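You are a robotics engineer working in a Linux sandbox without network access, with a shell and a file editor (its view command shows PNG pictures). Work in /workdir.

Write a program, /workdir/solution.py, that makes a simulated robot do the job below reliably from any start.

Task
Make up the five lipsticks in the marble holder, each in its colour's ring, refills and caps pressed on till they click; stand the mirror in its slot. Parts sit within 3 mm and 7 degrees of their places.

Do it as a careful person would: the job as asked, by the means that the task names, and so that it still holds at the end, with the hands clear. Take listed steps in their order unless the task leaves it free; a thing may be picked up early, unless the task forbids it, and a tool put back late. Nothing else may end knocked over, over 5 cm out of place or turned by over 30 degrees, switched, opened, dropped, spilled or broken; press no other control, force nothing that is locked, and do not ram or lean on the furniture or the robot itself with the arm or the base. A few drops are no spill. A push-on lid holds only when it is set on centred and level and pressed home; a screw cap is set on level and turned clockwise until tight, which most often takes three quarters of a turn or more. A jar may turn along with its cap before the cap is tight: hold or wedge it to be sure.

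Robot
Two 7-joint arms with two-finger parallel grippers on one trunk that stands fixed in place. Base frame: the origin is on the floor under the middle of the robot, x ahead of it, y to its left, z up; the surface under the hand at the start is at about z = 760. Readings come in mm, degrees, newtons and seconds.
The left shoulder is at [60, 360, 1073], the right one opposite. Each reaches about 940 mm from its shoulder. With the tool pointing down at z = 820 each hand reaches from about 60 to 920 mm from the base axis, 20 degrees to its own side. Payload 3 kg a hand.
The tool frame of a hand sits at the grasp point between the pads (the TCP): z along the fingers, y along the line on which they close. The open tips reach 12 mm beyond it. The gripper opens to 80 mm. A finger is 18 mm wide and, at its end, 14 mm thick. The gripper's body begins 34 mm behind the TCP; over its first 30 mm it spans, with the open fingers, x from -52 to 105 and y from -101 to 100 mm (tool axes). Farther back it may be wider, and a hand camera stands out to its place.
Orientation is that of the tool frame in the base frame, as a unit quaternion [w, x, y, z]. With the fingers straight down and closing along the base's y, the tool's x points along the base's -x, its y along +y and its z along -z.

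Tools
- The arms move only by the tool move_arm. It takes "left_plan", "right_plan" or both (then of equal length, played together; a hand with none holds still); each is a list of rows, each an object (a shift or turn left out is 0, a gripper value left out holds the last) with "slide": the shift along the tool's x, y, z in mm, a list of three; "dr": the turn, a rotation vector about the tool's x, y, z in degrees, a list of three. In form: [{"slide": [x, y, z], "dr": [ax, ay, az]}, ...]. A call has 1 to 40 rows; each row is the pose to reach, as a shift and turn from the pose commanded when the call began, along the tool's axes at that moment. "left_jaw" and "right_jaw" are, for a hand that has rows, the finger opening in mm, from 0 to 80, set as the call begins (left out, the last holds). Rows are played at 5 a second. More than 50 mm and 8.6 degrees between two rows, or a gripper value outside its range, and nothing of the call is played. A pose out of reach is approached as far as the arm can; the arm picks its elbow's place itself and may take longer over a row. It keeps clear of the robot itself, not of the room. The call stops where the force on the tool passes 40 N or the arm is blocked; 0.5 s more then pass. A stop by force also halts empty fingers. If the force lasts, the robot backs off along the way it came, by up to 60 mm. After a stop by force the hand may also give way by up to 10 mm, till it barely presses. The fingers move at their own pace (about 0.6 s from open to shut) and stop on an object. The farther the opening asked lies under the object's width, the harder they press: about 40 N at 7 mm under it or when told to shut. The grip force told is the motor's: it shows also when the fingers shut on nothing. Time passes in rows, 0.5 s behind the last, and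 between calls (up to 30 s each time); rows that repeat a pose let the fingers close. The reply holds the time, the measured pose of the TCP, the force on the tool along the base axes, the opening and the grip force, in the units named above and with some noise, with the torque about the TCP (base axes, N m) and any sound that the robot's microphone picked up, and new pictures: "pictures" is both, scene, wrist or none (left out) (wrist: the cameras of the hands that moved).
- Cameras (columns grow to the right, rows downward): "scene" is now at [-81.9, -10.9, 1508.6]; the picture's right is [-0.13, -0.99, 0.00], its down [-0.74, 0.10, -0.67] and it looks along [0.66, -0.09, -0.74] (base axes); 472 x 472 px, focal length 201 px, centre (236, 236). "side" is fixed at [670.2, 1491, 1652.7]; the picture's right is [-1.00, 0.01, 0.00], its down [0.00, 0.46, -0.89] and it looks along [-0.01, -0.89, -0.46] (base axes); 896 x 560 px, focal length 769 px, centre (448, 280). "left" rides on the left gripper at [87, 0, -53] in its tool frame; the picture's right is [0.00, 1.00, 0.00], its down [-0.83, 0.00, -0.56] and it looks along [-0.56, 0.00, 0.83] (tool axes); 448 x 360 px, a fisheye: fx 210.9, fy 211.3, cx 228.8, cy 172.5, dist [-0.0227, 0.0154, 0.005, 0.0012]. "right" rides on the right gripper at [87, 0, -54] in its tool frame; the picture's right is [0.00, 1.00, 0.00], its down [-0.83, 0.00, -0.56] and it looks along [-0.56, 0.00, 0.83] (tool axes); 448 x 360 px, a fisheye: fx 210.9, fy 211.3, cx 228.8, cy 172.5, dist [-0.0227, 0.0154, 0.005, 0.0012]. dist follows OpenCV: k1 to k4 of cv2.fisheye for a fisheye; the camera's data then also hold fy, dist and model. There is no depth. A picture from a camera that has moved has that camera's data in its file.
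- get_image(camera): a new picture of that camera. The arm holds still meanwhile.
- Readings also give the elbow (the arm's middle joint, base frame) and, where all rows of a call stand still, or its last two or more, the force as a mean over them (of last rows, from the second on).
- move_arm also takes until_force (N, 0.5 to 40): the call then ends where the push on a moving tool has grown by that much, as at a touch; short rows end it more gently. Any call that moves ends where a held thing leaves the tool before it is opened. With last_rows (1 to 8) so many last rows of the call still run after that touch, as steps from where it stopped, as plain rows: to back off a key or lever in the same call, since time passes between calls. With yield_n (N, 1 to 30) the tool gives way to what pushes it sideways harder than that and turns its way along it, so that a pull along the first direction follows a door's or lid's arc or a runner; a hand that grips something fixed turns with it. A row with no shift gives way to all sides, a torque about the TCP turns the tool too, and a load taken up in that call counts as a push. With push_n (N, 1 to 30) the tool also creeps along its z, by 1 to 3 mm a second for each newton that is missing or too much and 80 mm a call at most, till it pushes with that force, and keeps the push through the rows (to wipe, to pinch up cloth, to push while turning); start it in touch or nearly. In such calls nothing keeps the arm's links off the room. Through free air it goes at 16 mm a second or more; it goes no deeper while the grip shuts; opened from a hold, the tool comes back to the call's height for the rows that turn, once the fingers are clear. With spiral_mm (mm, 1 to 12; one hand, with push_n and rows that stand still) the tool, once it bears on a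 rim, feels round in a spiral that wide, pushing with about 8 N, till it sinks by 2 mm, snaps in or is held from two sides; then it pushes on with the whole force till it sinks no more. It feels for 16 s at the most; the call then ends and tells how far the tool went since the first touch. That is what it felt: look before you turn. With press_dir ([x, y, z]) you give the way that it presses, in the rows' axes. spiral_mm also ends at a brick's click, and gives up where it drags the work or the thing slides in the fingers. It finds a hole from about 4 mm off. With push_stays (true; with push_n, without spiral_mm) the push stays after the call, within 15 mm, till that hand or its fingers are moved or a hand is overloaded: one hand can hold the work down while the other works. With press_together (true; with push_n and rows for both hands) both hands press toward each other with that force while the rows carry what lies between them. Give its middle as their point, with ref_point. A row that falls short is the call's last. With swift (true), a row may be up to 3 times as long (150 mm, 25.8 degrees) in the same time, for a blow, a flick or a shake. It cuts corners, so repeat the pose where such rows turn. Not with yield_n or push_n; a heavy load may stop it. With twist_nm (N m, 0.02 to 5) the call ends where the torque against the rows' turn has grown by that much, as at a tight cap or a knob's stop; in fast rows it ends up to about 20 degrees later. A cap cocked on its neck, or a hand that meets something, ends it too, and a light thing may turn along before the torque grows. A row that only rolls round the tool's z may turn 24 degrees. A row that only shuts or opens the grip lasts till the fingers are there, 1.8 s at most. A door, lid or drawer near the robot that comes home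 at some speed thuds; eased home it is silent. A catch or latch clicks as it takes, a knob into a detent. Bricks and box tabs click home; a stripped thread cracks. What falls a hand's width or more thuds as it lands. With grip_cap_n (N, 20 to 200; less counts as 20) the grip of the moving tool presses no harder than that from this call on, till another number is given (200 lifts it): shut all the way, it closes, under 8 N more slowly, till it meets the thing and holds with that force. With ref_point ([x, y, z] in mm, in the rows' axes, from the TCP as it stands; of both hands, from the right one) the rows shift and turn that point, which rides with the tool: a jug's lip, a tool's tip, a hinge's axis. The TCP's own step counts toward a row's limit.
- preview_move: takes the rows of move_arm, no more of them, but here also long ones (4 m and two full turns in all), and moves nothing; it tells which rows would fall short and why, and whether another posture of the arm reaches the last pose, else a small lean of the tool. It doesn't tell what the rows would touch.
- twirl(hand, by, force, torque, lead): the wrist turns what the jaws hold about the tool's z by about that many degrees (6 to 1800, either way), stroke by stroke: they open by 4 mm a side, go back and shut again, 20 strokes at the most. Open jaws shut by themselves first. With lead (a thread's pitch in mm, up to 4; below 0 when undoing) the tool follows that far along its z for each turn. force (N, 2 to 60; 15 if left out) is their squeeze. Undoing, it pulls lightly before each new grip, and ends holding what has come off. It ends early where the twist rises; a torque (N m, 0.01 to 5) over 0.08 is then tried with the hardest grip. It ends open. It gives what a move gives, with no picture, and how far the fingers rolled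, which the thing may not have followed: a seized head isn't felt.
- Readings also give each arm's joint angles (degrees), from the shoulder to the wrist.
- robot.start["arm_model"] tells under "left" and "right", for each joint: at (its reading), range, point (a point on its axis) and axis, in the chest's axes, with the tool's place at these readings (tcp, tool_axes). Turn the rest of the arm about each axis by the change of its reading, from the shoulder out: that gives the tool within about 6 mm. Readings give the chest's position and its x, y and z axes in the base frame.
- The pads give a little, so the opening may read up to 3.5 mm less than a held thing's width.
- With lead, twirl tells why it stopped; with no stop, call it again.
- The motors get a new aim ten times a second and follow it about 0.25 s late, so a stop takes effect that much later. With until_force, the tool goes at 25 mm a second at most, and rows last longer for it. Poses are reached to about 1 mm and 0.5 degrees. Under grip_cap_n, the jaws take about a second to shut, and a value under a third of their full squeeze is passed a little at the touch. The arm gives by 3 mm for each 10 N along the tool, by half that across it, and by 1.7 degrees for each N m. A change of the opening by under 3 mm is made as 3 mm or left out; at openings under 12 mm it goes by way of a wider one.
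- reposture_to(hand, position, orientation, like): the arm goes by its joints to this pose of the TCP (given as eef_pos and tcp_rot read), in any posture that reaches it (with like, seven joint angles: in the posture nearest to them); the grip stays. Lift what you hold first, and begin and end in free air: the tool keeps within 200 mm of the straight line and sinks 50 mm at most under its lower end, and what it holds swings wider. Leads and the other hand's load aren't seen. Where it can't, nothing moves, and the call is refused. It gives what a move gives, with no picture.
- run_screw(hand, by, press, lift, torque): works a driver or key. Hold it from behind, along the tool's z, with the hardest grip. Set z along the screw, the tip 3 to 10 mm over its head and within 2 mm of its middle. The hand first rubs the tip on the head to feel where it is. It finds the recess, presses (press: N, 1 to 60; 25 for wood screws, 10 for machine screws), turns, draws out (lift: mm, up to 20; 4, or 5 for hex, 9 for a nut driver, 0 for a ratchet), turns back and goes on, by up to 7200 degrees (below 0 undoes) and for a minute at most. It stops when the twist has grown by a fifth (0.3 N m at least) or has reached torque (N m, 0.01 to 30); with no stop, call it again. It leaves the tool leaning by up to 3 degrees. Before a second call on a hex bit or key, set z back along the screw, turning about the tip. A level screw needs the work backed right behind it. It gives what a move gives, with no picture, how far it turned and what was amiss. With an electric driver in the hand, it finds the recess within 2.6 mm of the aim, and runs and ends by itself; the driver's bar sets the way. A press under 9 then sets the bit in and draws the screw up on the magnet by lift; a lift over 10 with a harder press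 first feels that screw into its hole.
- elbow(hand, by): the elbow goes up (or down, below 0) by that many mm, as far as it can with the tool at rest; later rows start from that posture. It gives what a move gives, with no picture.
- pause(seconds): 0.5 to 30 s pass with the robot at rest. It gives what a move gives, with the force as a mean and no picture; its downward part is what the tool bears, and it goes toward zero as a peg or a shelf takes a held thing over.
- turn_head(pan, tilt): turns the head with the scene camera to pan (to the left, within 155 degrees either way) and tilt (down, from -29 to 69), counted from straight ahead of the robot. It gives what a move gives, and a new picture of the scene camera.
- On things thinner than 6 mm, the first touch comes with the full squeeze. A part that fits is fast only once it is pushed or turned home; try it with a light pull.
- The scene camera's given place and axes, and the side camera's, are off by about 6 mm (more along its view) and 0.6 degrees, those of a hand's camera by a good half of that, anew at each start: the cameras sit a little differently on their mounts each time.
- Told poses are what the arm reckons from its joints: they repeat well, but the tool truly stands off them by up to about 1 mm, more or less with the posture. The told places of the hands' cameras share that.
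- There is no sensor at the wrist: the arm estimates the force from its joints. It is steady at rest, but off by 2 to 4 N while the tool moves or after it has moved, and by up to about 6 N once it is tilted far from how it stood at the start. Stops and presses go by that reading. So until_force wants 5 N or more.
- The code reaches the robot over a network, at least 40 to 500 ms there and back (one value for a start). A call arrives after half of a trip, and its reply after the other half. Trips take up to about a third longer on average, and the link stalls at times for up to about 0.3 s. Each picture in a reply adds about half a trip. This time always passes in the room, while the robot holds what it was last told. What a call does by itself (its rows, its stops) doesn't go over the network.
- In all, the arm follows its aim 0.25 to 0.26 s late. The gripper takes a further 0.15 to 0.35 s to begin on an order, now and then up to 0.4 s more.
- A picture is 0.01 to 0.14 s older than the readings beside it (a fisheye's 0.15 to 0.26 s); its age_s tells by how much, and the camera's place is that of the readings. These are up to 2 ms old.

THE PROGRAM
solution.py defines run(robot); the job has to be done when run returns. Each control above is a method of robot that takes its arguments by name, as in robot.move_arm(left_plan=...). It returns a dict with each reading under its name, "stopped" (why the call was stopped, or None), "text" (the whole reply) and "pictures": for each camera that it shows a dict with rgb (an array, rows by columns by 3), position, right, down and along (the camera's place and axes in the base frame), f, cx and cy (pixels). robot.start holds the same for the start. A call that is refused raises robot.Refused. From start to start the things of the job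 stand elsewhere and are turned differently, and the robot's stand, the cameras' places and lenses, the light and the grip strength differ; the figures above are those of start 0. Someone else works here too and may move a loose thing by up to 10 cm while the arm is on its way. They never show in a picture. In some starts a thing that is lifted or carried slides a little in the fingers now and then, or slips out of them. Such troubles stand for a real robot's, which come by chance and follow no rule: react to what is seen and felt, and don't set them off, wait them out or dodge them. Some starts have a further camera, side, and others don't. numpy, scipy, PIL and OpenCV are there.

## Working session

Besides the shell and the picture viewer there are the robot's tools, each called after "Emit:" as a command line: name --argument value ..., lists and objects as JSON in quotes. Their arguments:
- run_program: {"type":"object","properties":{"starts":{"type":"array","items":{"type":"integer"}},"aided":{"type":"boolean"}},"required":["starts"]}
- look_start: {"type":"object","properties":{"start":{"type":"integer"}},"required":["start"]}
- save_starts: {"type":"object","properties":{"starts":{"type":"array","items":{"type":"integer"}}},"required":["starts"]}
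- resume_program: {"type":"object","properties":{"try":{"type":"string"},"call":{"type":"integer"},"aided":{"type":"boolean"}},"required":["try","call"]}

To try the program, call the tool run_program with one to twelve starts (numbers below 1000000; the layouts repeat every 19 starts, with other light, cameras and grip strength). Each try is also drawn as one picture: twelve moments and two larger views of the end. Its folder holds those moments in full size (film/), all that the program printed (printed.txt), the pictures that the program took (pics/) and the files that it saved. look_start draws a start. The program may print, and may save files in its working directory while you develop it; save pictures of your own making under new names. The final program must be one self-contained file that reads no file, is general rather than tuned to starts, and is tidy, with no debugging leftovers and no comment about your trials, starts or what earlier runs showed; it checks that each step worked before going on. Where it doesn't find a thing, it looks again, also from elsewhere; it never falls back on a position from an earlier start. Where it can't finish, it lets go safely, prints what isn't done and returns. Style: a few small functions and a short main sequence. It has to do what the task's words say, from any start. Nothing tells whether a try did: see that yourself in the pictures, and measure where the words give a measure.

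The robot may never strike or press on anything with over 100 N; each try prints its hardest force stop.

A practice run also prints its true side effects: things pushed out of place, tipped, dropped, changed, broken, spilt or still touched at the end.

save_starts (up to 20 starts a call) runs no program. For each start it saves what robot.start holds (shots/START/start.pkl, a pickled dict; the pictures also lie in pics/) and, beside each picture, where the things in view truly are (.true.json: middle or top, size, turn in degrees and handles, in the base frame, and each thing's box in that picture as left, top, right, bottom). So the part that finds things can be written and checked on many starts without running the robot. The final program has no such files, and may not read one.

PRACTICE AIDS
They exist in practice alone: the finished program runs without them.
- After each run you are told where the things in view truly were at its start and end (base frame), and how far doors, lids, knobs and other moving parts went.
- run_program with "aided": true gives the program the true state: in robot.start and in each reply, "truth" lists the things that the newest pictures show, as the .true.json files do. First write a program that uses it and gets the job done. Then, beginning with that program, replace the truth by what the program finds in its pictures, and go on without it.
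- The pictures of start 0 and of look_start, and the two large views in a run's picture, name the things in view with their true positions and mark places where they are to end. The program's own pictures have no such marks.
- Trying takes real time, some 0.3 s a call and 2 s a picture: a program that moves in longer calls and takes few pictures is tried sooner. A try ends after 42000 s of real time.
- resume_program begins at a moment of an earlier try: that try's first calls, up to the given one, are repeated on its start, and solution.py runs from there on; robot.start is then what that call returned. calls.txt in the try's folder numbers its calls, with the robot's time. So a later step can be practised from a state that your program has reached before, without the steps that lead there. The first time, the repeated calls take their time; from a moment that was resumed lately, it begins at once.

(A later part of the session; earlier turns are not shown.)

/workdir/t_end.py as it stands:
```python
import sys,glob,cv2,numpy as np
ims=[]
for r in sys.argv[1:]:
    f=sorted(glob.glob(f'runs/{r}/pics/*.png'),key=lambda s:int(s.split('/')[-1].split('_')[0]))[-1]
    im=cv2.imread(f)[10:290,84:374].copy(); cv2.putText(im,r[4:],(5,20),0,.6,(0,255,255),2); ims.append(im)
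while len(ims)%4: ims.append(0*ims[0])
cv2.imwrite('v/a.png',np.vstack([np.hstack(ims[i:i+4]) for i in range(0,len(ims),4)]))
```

View /workdir/v/a.png

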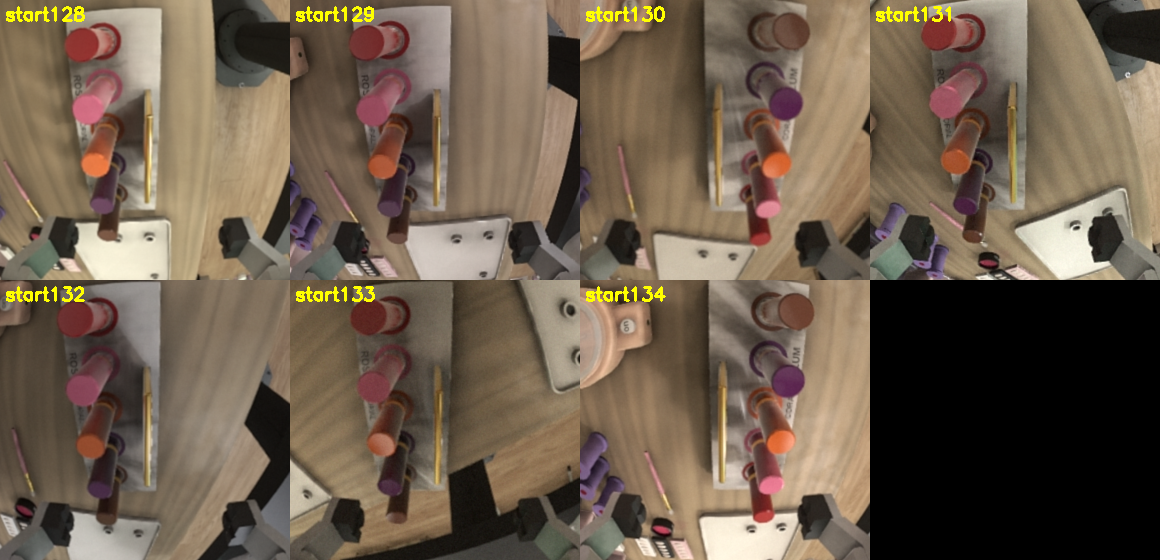

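Emit:
run_program --starts '[135,136,137,138,139,140,145]'

```text
start 135: the program ran to its end; ended at 1940 s after 816 calls; force stops 0; side effects: none; picture: runs/041_start135/film.png
truly, at the start (base frame, mm): lipstick holder middle [507.0, 46.0, 773.0], turned 164.0 degrees; red lipstick case middle [473.0, 158.0, 780.0], turned -27.0 degrees; pink lipstick case middle [410.0, -280.0, 780.0], turned -167.0 degrees; orange lipstick case middle [464.0, 351.0, 785.0], turned -172.0 degrees; purple lipstick case middle [501.0, -318.0, 785.0], turned 138.0 degrees; brown lipstick case middle [475.0, 302.0, 785.0], turned 40.0 degrees; two-sided mirror middle [568.0, -330.0, 807.0], turned -90.0 degrees; red lipstick refill middle [630.0, -208.0, 768.0], turned -35.0 degrees; pink lipstick refill middle [408.0, 402.0, 768.0], turned -114.0 degrees; orange lipstick refill middle [513.0, -364.0, 773.0], turned 95.0 degrees; purple lipstick refill middle [565.0, 378.0, 773.0], turned 130.0 degrees; brown lipstick refill middle [553.0, 159.0, 768.0], turned -10.0 degrees; red lipstick cap middle [515.0, 363.0, 776.0], turned -119.0 degrees; pink lipstick cap middle [465.0, -437.0, 776.0], turned -6.0 degrees; orange lipstick cap middle [401.0, 244.0, 771.0], turned 75.0 degrees; purple lipstick cap middle [448.0, -328.0, 776.0], turned -109.0 degrees
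truly, at the end (base frame, mm): lipstick holder middle [507.0, 46.0, 773.0], turned 164.0 degrees; red lipstick case middle [594.0, 31.0, 788.0], turned 88.0 degrees; pink lipstick case middle [552.0, 44.0, 788.0], turned -57.0 degrees; orange lipstick case middle [510.0, 55.0, 788.0], turned 178.0 degrees; purple lipstick case middle [468.0, 68.0, 788.0], turned -49.0 degrees; brown lipstick case middle [425.0, 80.0, 788.0], turned 36.0 degrees; two-sided mirror middle [499.0, 16.0, 810.0], turned -16.0 degrees; red lipstick refill middle [594.0, 31.0, 822.0], turned -141.0 degrees; pink lipstick refill middle [552.0, 44.0, 822.0], turned -116.0 degrees; orange lipstick refill middle [510.0, 55.0, 822.0], turned -106.0 degrees; purple lipstick refill middle [468.0, 68.0, 822.0], turned -115.0 degrees; brown lipstick refill middle [425.0, 80.0, 822.0], turned -94.0 degrees; red lipstick cap middle [594.0, 31.0, 825.0], turned -105.0 degrees; pink lipstick cap middle [552.0, 44.0, 825.0], turned -16.0 degrees; orange lipstick cap middle [510.0, 55.0, 825.0], turned -105.0 degrees; purple lipstick cap middle [468.0, 68.0, 825.0], turned -104.0 degrees
Trouble: no case shows.
Trouble: no case shows.
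Trouble: the red refill slipped.
The five lipsticks are made up and the mirror is in its slot.

start 136: the program ran to its end; ended at 1934 s after 814 calls; force stops 0; side effects: none; picture: runs/041_start136/film.png
truly, at the start (base frame, mm): lipstick holder middle [482.0, -136.0, 773.0], turned 111.0 degrees; red lipstick case middle [574.0, 216.0, 785.0], turned -14.0 degrees; pink lipstick case middle [409.0, -527.0, 780.0], turned 139.0 degrees; orange lipstick case middle [515.0, 211.0, 785.0], turned -77.0 degrees; purple lipstick case middle [556.0, -540.0, 785.0], turned -90.0 degrees; brown lipstick case middle [495.0, 82.0, 785.0], turned 38.0 degrees; two-sided mirror middle [568.0, -430.0, 807.0], turned -90.0 degrees; red lipstick refill middle [541.0, -294.0, 768.0], turned -88.0 degrees; pink lipstick refill middle [582.0, 373.0, 768.0], turned 150.0 degrees; orange lipstick refill middle [456.0, -381.0, 773.0], turned 58.0 degrees; purple lipstick refill middle [409.0, 52.0, 768.0], turned 176.0 degrees; brown lipstick refill middle [408.0, 150.0, 768.0], turned -100.0 degrees; red lipstick cap middle [453.0, 241.0, 776.0], turned 137.0 degrees; pink lipstick cap middle [540.0, -382.0, 776.0], turned -92.0 degrees; orange lipstick cap middle [419.0, 328.0, 771.0], turned 16.0 degrees; purple lipstick cap middle [467.0, -425.0, 776.0], turned -52.0 degrees
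truly, at the end (base frame, mm): lipstick holder middle [482.0, -136.0, 773.0], turned 111.0 degrees; red lipstick case middle [523.0, -214.0, 788.0], turned -76.0 degrees; pink lipstick case middle [506.0, -174.0, 788.0], turned -102.0 degrees; orange lipstick case middle [491.0, -133.0, 788.0], turned -138.0 degrees; purple lipstick case middle [476.0, -91.0, 788.0], turned 72.0 degrees; brown lipstick case middle [459.0, -50.0, 788.0], turned 84.0 degrees; two-sided mirror middle [453.0, -147.0, 810.0], turned -69.0 degrees; red lipstick refill middle [523.0, -214.0, 822.0], turned 31.0 degrees; pink lipstick refill middle [506.0, -174.0, 822.0], turned -165.0 degrees; orange lipstick refill middle [491.0, -133.0, 822.0], turned -147.0 degrees; purple lipstick refill middle [476.0, -91.0, 822.0], turned -150.0 degrees; brown lipstick refill middle [459.0, -50.0, 822.0], turned -149.0 degrees; red lipstick cap middle [523.0, -214.0, 825.0], turned -164.0 degrees; pink lipstick cap middle [506.0, -174.0, 825.0], turned -160.0 degrees; orange lipstick cap middle [491.0, -133.0, 825.0], turned -177.0 degrees; purple lipstick cap middle [476.0, -91.0, 825.0], turned -152.0 degrees
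Trouble: the fingers met something.
The five lipsticks are made up and the mirror is in its slot.

start 137: the program ran to its end; ended at 2117 s after 854 calls; force stops 0; side effects: none; picture: runs/041_start137/film.png
truly, at the start (base frame, mm): lipstick holder middle [588.0, -66.0, 773.0], turned 86.0 degrees; red lipstick case middle [596.0, 339.0, 785.0], turned -166.0 degrees; pink lipstick case middle [717.0, -247.0, 780.0], turned -1.0 degrees; orange lipstick case middle [650.0, 263.0, 785.0], turned 61.0 degrees; purple lipstick case middle [554.0, -359.0, 785.0], turned 12.0 degrees; brown lipstick case middle [572.0, 194.0, 785.0], turned 21.0 degrees; two-sided mirror middle [668.0, -380.0, 807.0], turned -90.0 degrees; red lipstick refill middle [497.0, -393.0, 768.0], turned 135.0 degrees; pink lipstick refill middle [511.0, 178.0, 768.0], turned -103.0 degrees; orange lipstick refill middle [498.0, -487.0, 768.0], turned 89.0 degrees; purple lipstick refill middle [653.0, 375.0, 768.0], turned 0.0 degrees; brown lipstick refill middle [737.0, 355.0, 768.0], turned -66.0 degrees; red lipstick cap middle [615.0, 198.0, 776.0], turned 162.0 degrees; pink lipstick cap middle [502.0, -452.0, 771.0], turned -4.0 degrees; orange lipstick cap middle [531.0, 95.0, 771.0], turned 167.0 degrees; purple lipstick cap middle [728.0, -425.0, 771.0], turned -95.0 degrees
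truly, at the end (base frame, mm): lipstick holder middle [588.0, -66.0, 773.0], turned 86.0 degrees; red lipstick case middle [592.0, -154.0, 788.0], turned 109.0 degrees; pink lipstick case middle [596.0, -110.0, 788.0], turned 74.0 degrees; orange lipstick case middle [598.0, -67.0, 788.0], turned -20.0 degrees; purple lipstick case middle [602.0, -22.0, 788.0], turned 102.0 degrees; brown lipstick case middle [605.0, 21.0, 788.0], turned -84.0 degrees; two-sided mirror middle [558.0, -64.0, 810.0], turned -94.0 degrees; red lipstick refill middle [592.0, -154.0, 822.0], turned 144.0 degrees; pink lipstick refill middle [596.0, -110.0, 822.0], turned 162.0 degrees; orange lipstick refill middle [598.0, -67.0, 822.0], turned -107.0 degrees; purple lipstick refill middle [602.0, -22.0, 822.0], turned -172.0 degrees; brown lipstick refill middle [605.0, 21.0, 822.0], turned 169.0 degrees; red lipstick cap middle [592.0, -154.0, 825.0], turned 175.0 degrees; pink lipstick cap middle [596.0, -110.0, 825.0], turned -155.0 degrees; orange lipstick cap middle [598.0, -67.0, 825.0], turned 162.0 degrees; purple lipstick cap middle [602.0, -22.0, 825.0], turned -143.0 degrees
Trouble: the right hand was stopped: stopped in row 5 (right hand): the held thing left the tool; the commanded pose is now the measured one.
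Trouble: the right hand was stopped: stopped in row 6 (right hand): the held thing left the tool; the commanded pose is now the measured one.
Trouble: the right hand was stopped: stopped in row 5 (right hand): the held thing left the tool; the commanded pose is now the measured one.
The five lipsticks are made up and the mirror is in its slot.

start 138: the program ran to its end; ended at 1805 s after 791 calls; force stops 0; side effects: none; picture: runs/041_start138/film.png
truly, at the start (base frame, mm): lipstick holder middle [460.0, -14.0, 773.0], turned 16.0 degrees; red lipstick case middle [467.0, 193.0, 785.0], turned -123.0 degrees; pink lipstick case middle [477.0, -241.0, 780.0], turned -162.0 degrees; orange lipstick case middle [416.0, 271.0, 785.0], turned 141.0 degrees; purple lipstick case middle [427.0, -285.0, 785.0], turned -84.0 degrees; brown lipstick case middle [459.0, 376.0, 780.0], turned 29.0 degrees; two-sided mirror middle [518.0, -380.0, 807.0], turned -90.0 degrees; red lipstick refill middle [433.0, -338.0, 773.0], turned 20.0 degrees; pink lipstick refill middle [499.0, 113.0, 773.0], turned 50.0 degrees; orange lipstick refill middle [399.0, -333.0, 773.0], turned -54.0 degrees; purple lipstick refill middle [570.0, 268.0, 768.0], turned -1.0 degrees; brown lipstick refill middle [427.0, 132.0, 773.0], turned 130.0 degrees; red lipstick cap middle [510.0, 291.0, 792.0], turned -90.0 degrees; pink lipstick cap middle [520.0, -454.0, 776.0], turned 135.0 degrees; orange lipstick cap middle [508.0, 148.0, 776.0], turned -161.0 degrees; purple lipstick cap middle [582.0, -457.0, 771.0], turned 83.0 degrees
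truly, at the end (base frame, mm): lipstick holder middle [460.0, -14.0, 773.0], turned 16.0 degrees; red lipstick case middle [378.0, -48.0, 788.0], turned 72.0 degrees; pink lipstick case middle [420.0, -36.0, 788.0], turned -143.0 degrees; orange lipstick case middle [463.0, -24.0, 788.0], turned 107.0 degrees; purple lipstick case middle [505.0, -12.0, 788.0], turned -176.0 degrees; brown lipstick case middle [548.0, 0.0, 788.0], turned -125.0 degrees; two-sided mirror middle [452.0, 16.0, 810.0], turned -164.0 degrees; red lipstick refill middle [378.0, -48.0, 822.0], turned 115.0 degrees; pink lipstick refill middle [420.0, -36.0, 822.0], turned 159.0 degrees; orange lipstick refill middle [463.0, -24.0, 822.0], turned 95.0 degrees; purple lipstick refill middle [505.0, -12.0, 822.0], turned 115.0 degrees; brown lipstick refill middle [548.0, 0.0, 822.0], turned 93.0 degrees; red lipstick cap middle [378.0, -48.0, 825.0], turned 94.0 degrees; pink lipstick cap middle [420.0, -36.0, 825.0], turned 107.0 degrees; orange lipstick cap middle [463.0, -24.0, 825.0], turned 11.0 degrees; purple lipstick cap middle [505.0, -12.0, 825.0], turned 105.0 degrees
Trouble: the orange cap slipped.
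The five lipsticks are made up and the mirror is in its slot.

start 139: the program ran to its end; ended at 1989 s after 777 calls; force stops 0; side effects: none; picture: runs/041_start139/film.png
truly, at the start (base frame, mm): lipstick holder middle [584.0, -103.0, 773.0], turned -73.0 degrees; red lipstick case middle [659.0, 330.0, 780.0], turned -137.0 degrees; pink lipstick case middle [643.0, -328.0, 785.0], turned 59.0 degrees; orange lipstick case middle [522.0, 146.0, 785.0], turned 175.0 degrees; purple lipstick case middle [638.0, -475.0, 785.0], turned -28.0 degrees; brown lipstick case middle [513.0, 211.0, 785.0], turned -19.0 degrees; two-sided mirror middle [639.0, -405.0, 807.0], turned -83.0 degrees; red lipstick refill middle [455.0, -508.0, 768.0], turned 163.0 degrees; pink lipstick refill middle [592.0, 69.0, 773.0], turned 51.0 degrees; orange lipstick refill middle [576.0, -304.0, 773.0], turned -83.0 degrees; purple lipstick refill middle [616.0, 211.0, 773.0], turned 44.0 degrees; brown lipstick refill middle [501.0, 57.0, 773.0], turned -89.0 degrees; red lipstick cap middle [666.0, 114.0, 771.0], turned -80.0 degrees; pink lipstick cap middle [520.0, -383.0, 776.0], turned -7.0 degrees; orange lipstick cap middle [563.0, 118.0, 776.0], turned 136.0 degrees; purple lipstick cap middle [571.0, -409.0, 776.0], turned -62.0 degrees
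truly, at the end (base frame, mm): lipstick holder middle [584.0, -103.0, 773.0], turned -73.0 degrees; red lipstick case middle [550.0, -21.0, 788.0], turned 162.0 degrees; pink lipstick case middle [562.0, -64.0, 788.0], turned 58.0 degrees; orange lipstick case middle [574.0, -106.0, 788.0], turned 110.0 degrees; purple lipstick case middle [587.0, -148.0, 788.0], turned -175.0 degrees; brown lipstick case middle [601.0, -189.0, 788.0], turned 175.0 degrees; two-sided mirror middle [614.0, -95.0, 810.0], turned -73.0 degrees; red lipstick refill middle [550.0, -21.0, 822.0], turned -154.0 degrees; pink lipstick refill middle [562.0, -64.0, 822.0], turned -134.0 degrees; orange lipstick refill middle [574.0, -106.0, 822.0], turned -154.0 degrees; purple lipstick refill middle [587.0, -148.0, 822.0], turned -176.0 degrees; brown lipstick refill middle [601.0, -189.0, 822.0], turned -174.0 degrees; red lipstick cap middle [550.0, -21.0, 825.0], turned -165.0 degrees; pink lipstick cap middle [562.0, -64.0, 825.0], turned -176.0 degrees; orange lipstick cap middle [574.0, -106.0, 825.0], turned 169.0 degrees; purple lipstick cap middle [587.0, -148.0, 825.0], turned 15.0 degrees
Trouble: the pink cap slipped.
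Trouble: the purple cap isn't where it was.
The five lipsticks are made up and the mirror is in its slot.

start 140: the program ran to its end; ended at 2034 s after 810 calls; force stops 0; side effects: none; picture: runs/041_start140/film.png
truly, at the start (base frame, mm): lipstick holder middle [452.0, 42.0, 773.0], turned -87.0 degrees; red lipstick case middle [401.0, 446.0, 785.0], turned 77.0 degrees; pink lipstick case middle [467.0, -313.0, 785.0], turned 134.0 degrees; orange lipstick case middle [417.0, 307.0, 785.0], turned -171.0 degrees; purple lipstick case middle [501.0, -366.0, 785.0], turned -23.0 degrees; brown lipstick case middle [517.0, 336.0, 785.0], turned -94.0 degrees; two-sided mirror middle [518.0, -280.0, 807.0], turned -90.0 degrees; red lipstick refill middle [510.0, -200.0, 773.0], turned 24.0 degrees; pink lipstick refill middle [541.0, 381.0, 773.0], turned -10.0 degrees; orange lipstick refill middle [413.0, -141.0, 768.0], turned -109.0 degrees; purple lipstick refill middle [433.0, 483.0, 768.0], turned 73.0 degrees; brown lipstick refill middle [493.0, 261.0, 773.0], turned 115.0 degrees; red lipstick cap middle [590.0, 494.0, 771.0], turned 28.0 degrees; pink lipstick cap middle [583.0, -170.0, 771.0], turned 87.0 degrees; orange lipstick cap middle [400.0, 387.0, 776.0], turned -114.0 degrees; purple lipstick cap middle [413.0, -336.0, 776.0], turned -113.0 degrees
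truly, at the end (base frame, mm): lipstick holder middle [452.0, 42.0, 773.0], turned -87.0 degrees; red lipstick case middle [437.0, 130.0, 788.0], turned 51.0 degrees; pink lipstick case middle [440.0, 86.0, 788.0], turned 179.0 degrees; orange lipstick case middle [443.0, 41.0, 788.0], turned 107.0 degrees; purple lipstick case middle [444.0, -3.0, 788.0], turned 150.0 degrees; brown lipstick case middle [447.0, -46.0, 788.0], turned -174.0 degrees; two-sided mirror middle [483.0, 43.0, 810.0], turned -87.0 degrees; red lipstick refill middle [437.0, 130.0, 822.0], turned 176.0 degrees; pink lipstick refill middle [440.0, 86.0, 822.0], turned 164.0 degrees; orange lipstick refill middle [443.0, 41.0, 822.0], turned 43.0 degrees; purple lipstick refill middle [444.0, -3.0, 822.0], turned 150.0 degrees; brown lipstick refill middle [447.0, -46.0, 822.0], turned -162.0 degrees; red lipstick cap middle [437.0, 130.0, 825.0], turned 5.0 degrees; pink lipstick cap middle [440.0, 86.0, 825.0], turned 153.0 degrees; orange lipstick cap middle [443.0, 41.0, 825.0], turned -175.0 degrees; purple lipstick cap middle [444.0, -3.0, 825.0], turned -175.0 degrees
Trouble: the fingers missed the pink case.
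Trouble: there is no room for the fingers at the pink cap.
The five lipsticks are made up and the mirror is in its slot.

start 145: the program ran to its end; ended at 1913 s after 800 calls; force stops 0; side effects: none; picture: runs/041_start145/film.png
truly, at the start (base frame, mm): lipstick holder middle [518.0, -34.0, 773.0], turned -58.0 degrees; red lipstick case middle [563.0, 428.0, 780.0], turned 135.0 degrees; pink lipstick case middle [560.0, -262.0, 785.0], turned 94.0 degrees; orange lipstick case middle [550.0, 334.0, 785.0], turned 87.0 degrees; purple lipstick case middle [581.0, -326.0, 785.0], turned -143.0 degrees; brown lipstick case middle [594.0, 254.0, 785.0], turned -10.0 degrees; two-sided mirror middle [624.0, -316.0, 807.0], turned -85.0 degrees; red lipstick refill middle [589.0, -219.0, 773.0], turned -77.0 degrees; pink lipstick refill middle [670.0, 342.0, 768.0], turned -19.0 degrees; orange lipstick refill middle [500.0, -367.0, 773.0], turned -2.0 degrees; purple lipstick refill middle [458.0, 411.0, 768.0], turned -156.0 degrees; brown lipstick refill middle [606.0, 182.0, 773.0], turned 158.0 degrees; red lipstick cap middle [503.0, 335.0, 776.0], turned -136.0 degrees; pink lipstick cap middle [518.0, -305.0, 776.0], turned -5.0 degrees; orange lipstick cap middle [674.0, 184.0, 771.0], turned 70.0 degrees; purple lipstick cap middle [652.0, -403.0, 776.0], turned -85.0 degrees
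truly, at the end (base frame, mm): lipstick holder middle [518.0, -34.0, 773.0], turned -58.0 degrees; red lipstick case middle [464.0, 35.0, 788.0], turned 87.0 degrees; pink lipstick case middle [487.0, -2.0, 788.0], turned -92.0 degrees; orange lipstick case middle [510.0, -40.0, 788.0], turned 41.0 degrees; purple lipstick case middle [533.0, -76.0, 788.0], turned 155.0 degrees; brown lipstick case middle [556.0, -114.0, 788.0], turned -47.0 degrees; two-sided mirror middle [545.0, -18.0, 810.0], turned -58.0 degrees; red lipstick refill middle [464.0, 35.0, 822.0], turned -137.0 degrees; pink lipstick refill middle [487.0, -2.0, 822.0], turned 176.0 degrees; orange lipstick refill middle [510.0, -40.0, 822.0], turned -143.0 degrees; purple lipstick refill middle [533.0, -76.0, 822.0], turned -139.0 degrees; brown lipstick refill middle [556.0, -114.0, 822.0], turned -162.0 degrees; red lipstick cap middle [464.0, 35.0, 825.0], turned -150.0 degrees; pink lipstick cap middle [487.0, -2.0, 825.0], turned -150.0 degrees; orange lipstick cap middle [510.0, -40.0, 825.0], turned -155.0 degrees; purple lipstick cap middle [533.0, -76.0, 825.0], turned -150.0 degrees
Trouble: the fingers missed the brown case.
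Trouble: the left hand was stopped: stopped in row 12 (left hand): the held thing left the tool; the commanded pose is now the measured one.
The five lipsticks are made up and the mirror is in its slot.
```

```bash
cd /workdir
python3 t_end.py 041_start135 041_start136 041_start137 041_start138 041_start139 041_start140 041_start145
python3 - <<'E'
import numpy as np
# true end states as reported: holder x y yaw | five lipsticks x y | mirror x y yaw
T={128:"481 63 83 480 -25 485 18 490 62 495 105 501 149 450 66 -97",
129:"431 -7 82 429 -96 435 -53 441 -9 448 35 453 79 401 -4 -98",
130:"569 -15 -79 543 70 550 27 559 -16 567 -60 576 -103 599 -10 -79",
131:"463 -116 59 427 -197 450 -159 472 -122 495 -84 518 -46 437 -101 -121",
132:"477 -112 101 502 -197 494 -153 487 -111 479 -66 471 -23 447 -119 -80",
133:"543 -139 148 622 -177 585 -154 549 -130 511 -107 473 -83 527 -165 -32",
134:"531 23 -91 523 112 522 67 521 23 521 -21 519 -64 562 22 -92",
135:"507 46 164 594 31 552 44 510 55 468 68 425 80 499 16 -16",
136:"482 -136 111 523 -214 506 -174 491 -133 476 -91 459 -50 453 -147 -69",
137:"588 -66 86 592 -154 596 -110 598 -67 602 -22 605 21 558 -64 -94",
138:"460 -14 16 378 -48 420 -36 463 -24 505 -12 548 0 452 16 -164",
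139:"584 -103 -73 550 -21 562 -64 574 -106 587 -148 601 -189 614 -95 -73",
140:"452 42 -87 437 130 440 86 443 41 444 -3 447 -46 483 43 -87",
145:"518 -34 -58 464 35 487 -2 510 -40 533 -76 556 -114 545 -18 -58"}
for s,t in T.items():
    n=np.array(t.split(),float); a=np.radians(n[2]); u=np.array([np.cos(a),np.sin(a)]); v=np.array([u[1],-u[0]])
    rings=n[:2]+np.outer(44*np.arange(-2,3),u)+10*v
    print(s,'lipsticks max %.1f mm'%np.linalg.norm(n[3:13].reshape(5,2)-rings,axis=1).max(),'mirror %.1f mm %.0f deg'%(np.linalg.norm(n[13:15]-n[:2]+30.5*v),abs((n[15]-n[2]+90)%180-90)))
E
cmp solution.py final_v3.py && cmp solution.py runs/041_start145/solution.py && echo "solution.py is the tested file"; grep -nE "open\(|pickle|dbg|imwrite|imread" solution.py; grep -n "print(" solution.py
```

```text
128 lipsticks max 1.4 mm mirror 1.0 mm 0 deg
129 lipsticks max 1.1 mm mirror 1.3 mm 0 deg
130 lipsticks max 1.1 mm mirror 0.8 mm 0 deg
131 lipsticks max 1.1 mm mirror 0.7 mm 0 deg
132 lipsticks max 1.7 mm mirror 1.2 mm 1 deg
133 lipsticks max 1.1 mm mirror 0.2 mm 0 deg
134 lipsticks max 1.0 mm mirror 0.7 mm 1 deg
135 lipsticks max 0.7 mm mirror 0.8 mm 0 deg
136 lipsticks max 1.2 mm mirror 0.5 mm 0 deg
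137 lipsticks max 1.2 mm mirror 0.4 mm 0 deg
138 lipsticks max 0.9 mm mirror 0.8 mm 0 deg
139 lipsticks max 1.5 mm mirror 1.2 mm 0 deg
140 lipsticks max 1.1 mm mirror 0.8 mm 0 deg
145 lipsticks max 1.2 mm mirror 1.1 mm 0 deg
solution.py is the tested file
1984:            print(f"Trouble: {trouble}.")
1992:    print(f"Not done: {'; '.join(undone)}." if undone else "The five lipsticks are made up and the mirror is in its slot.")
```

View /workdir/v/a.png

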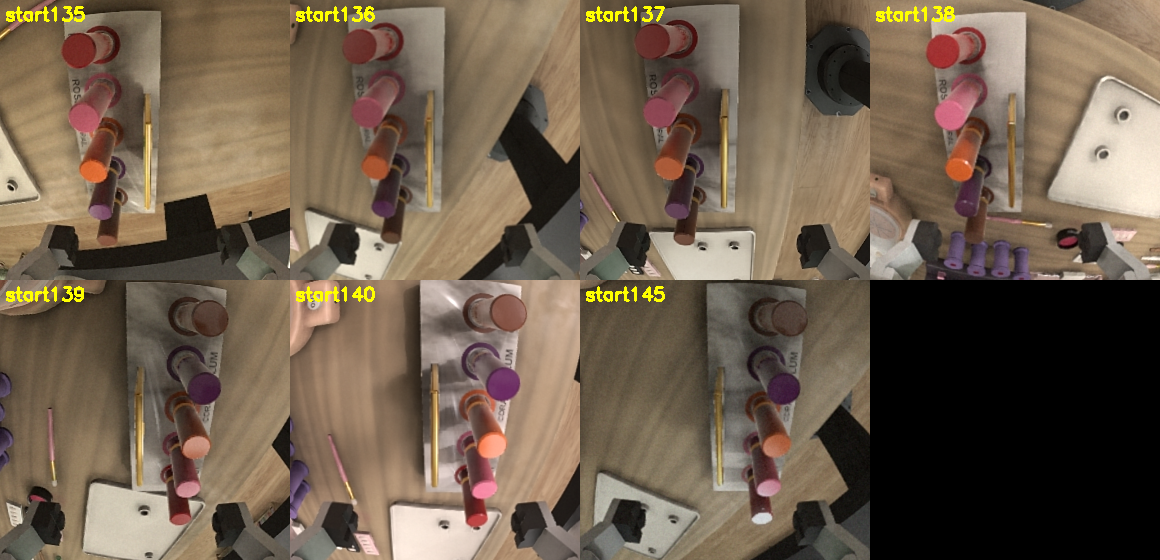

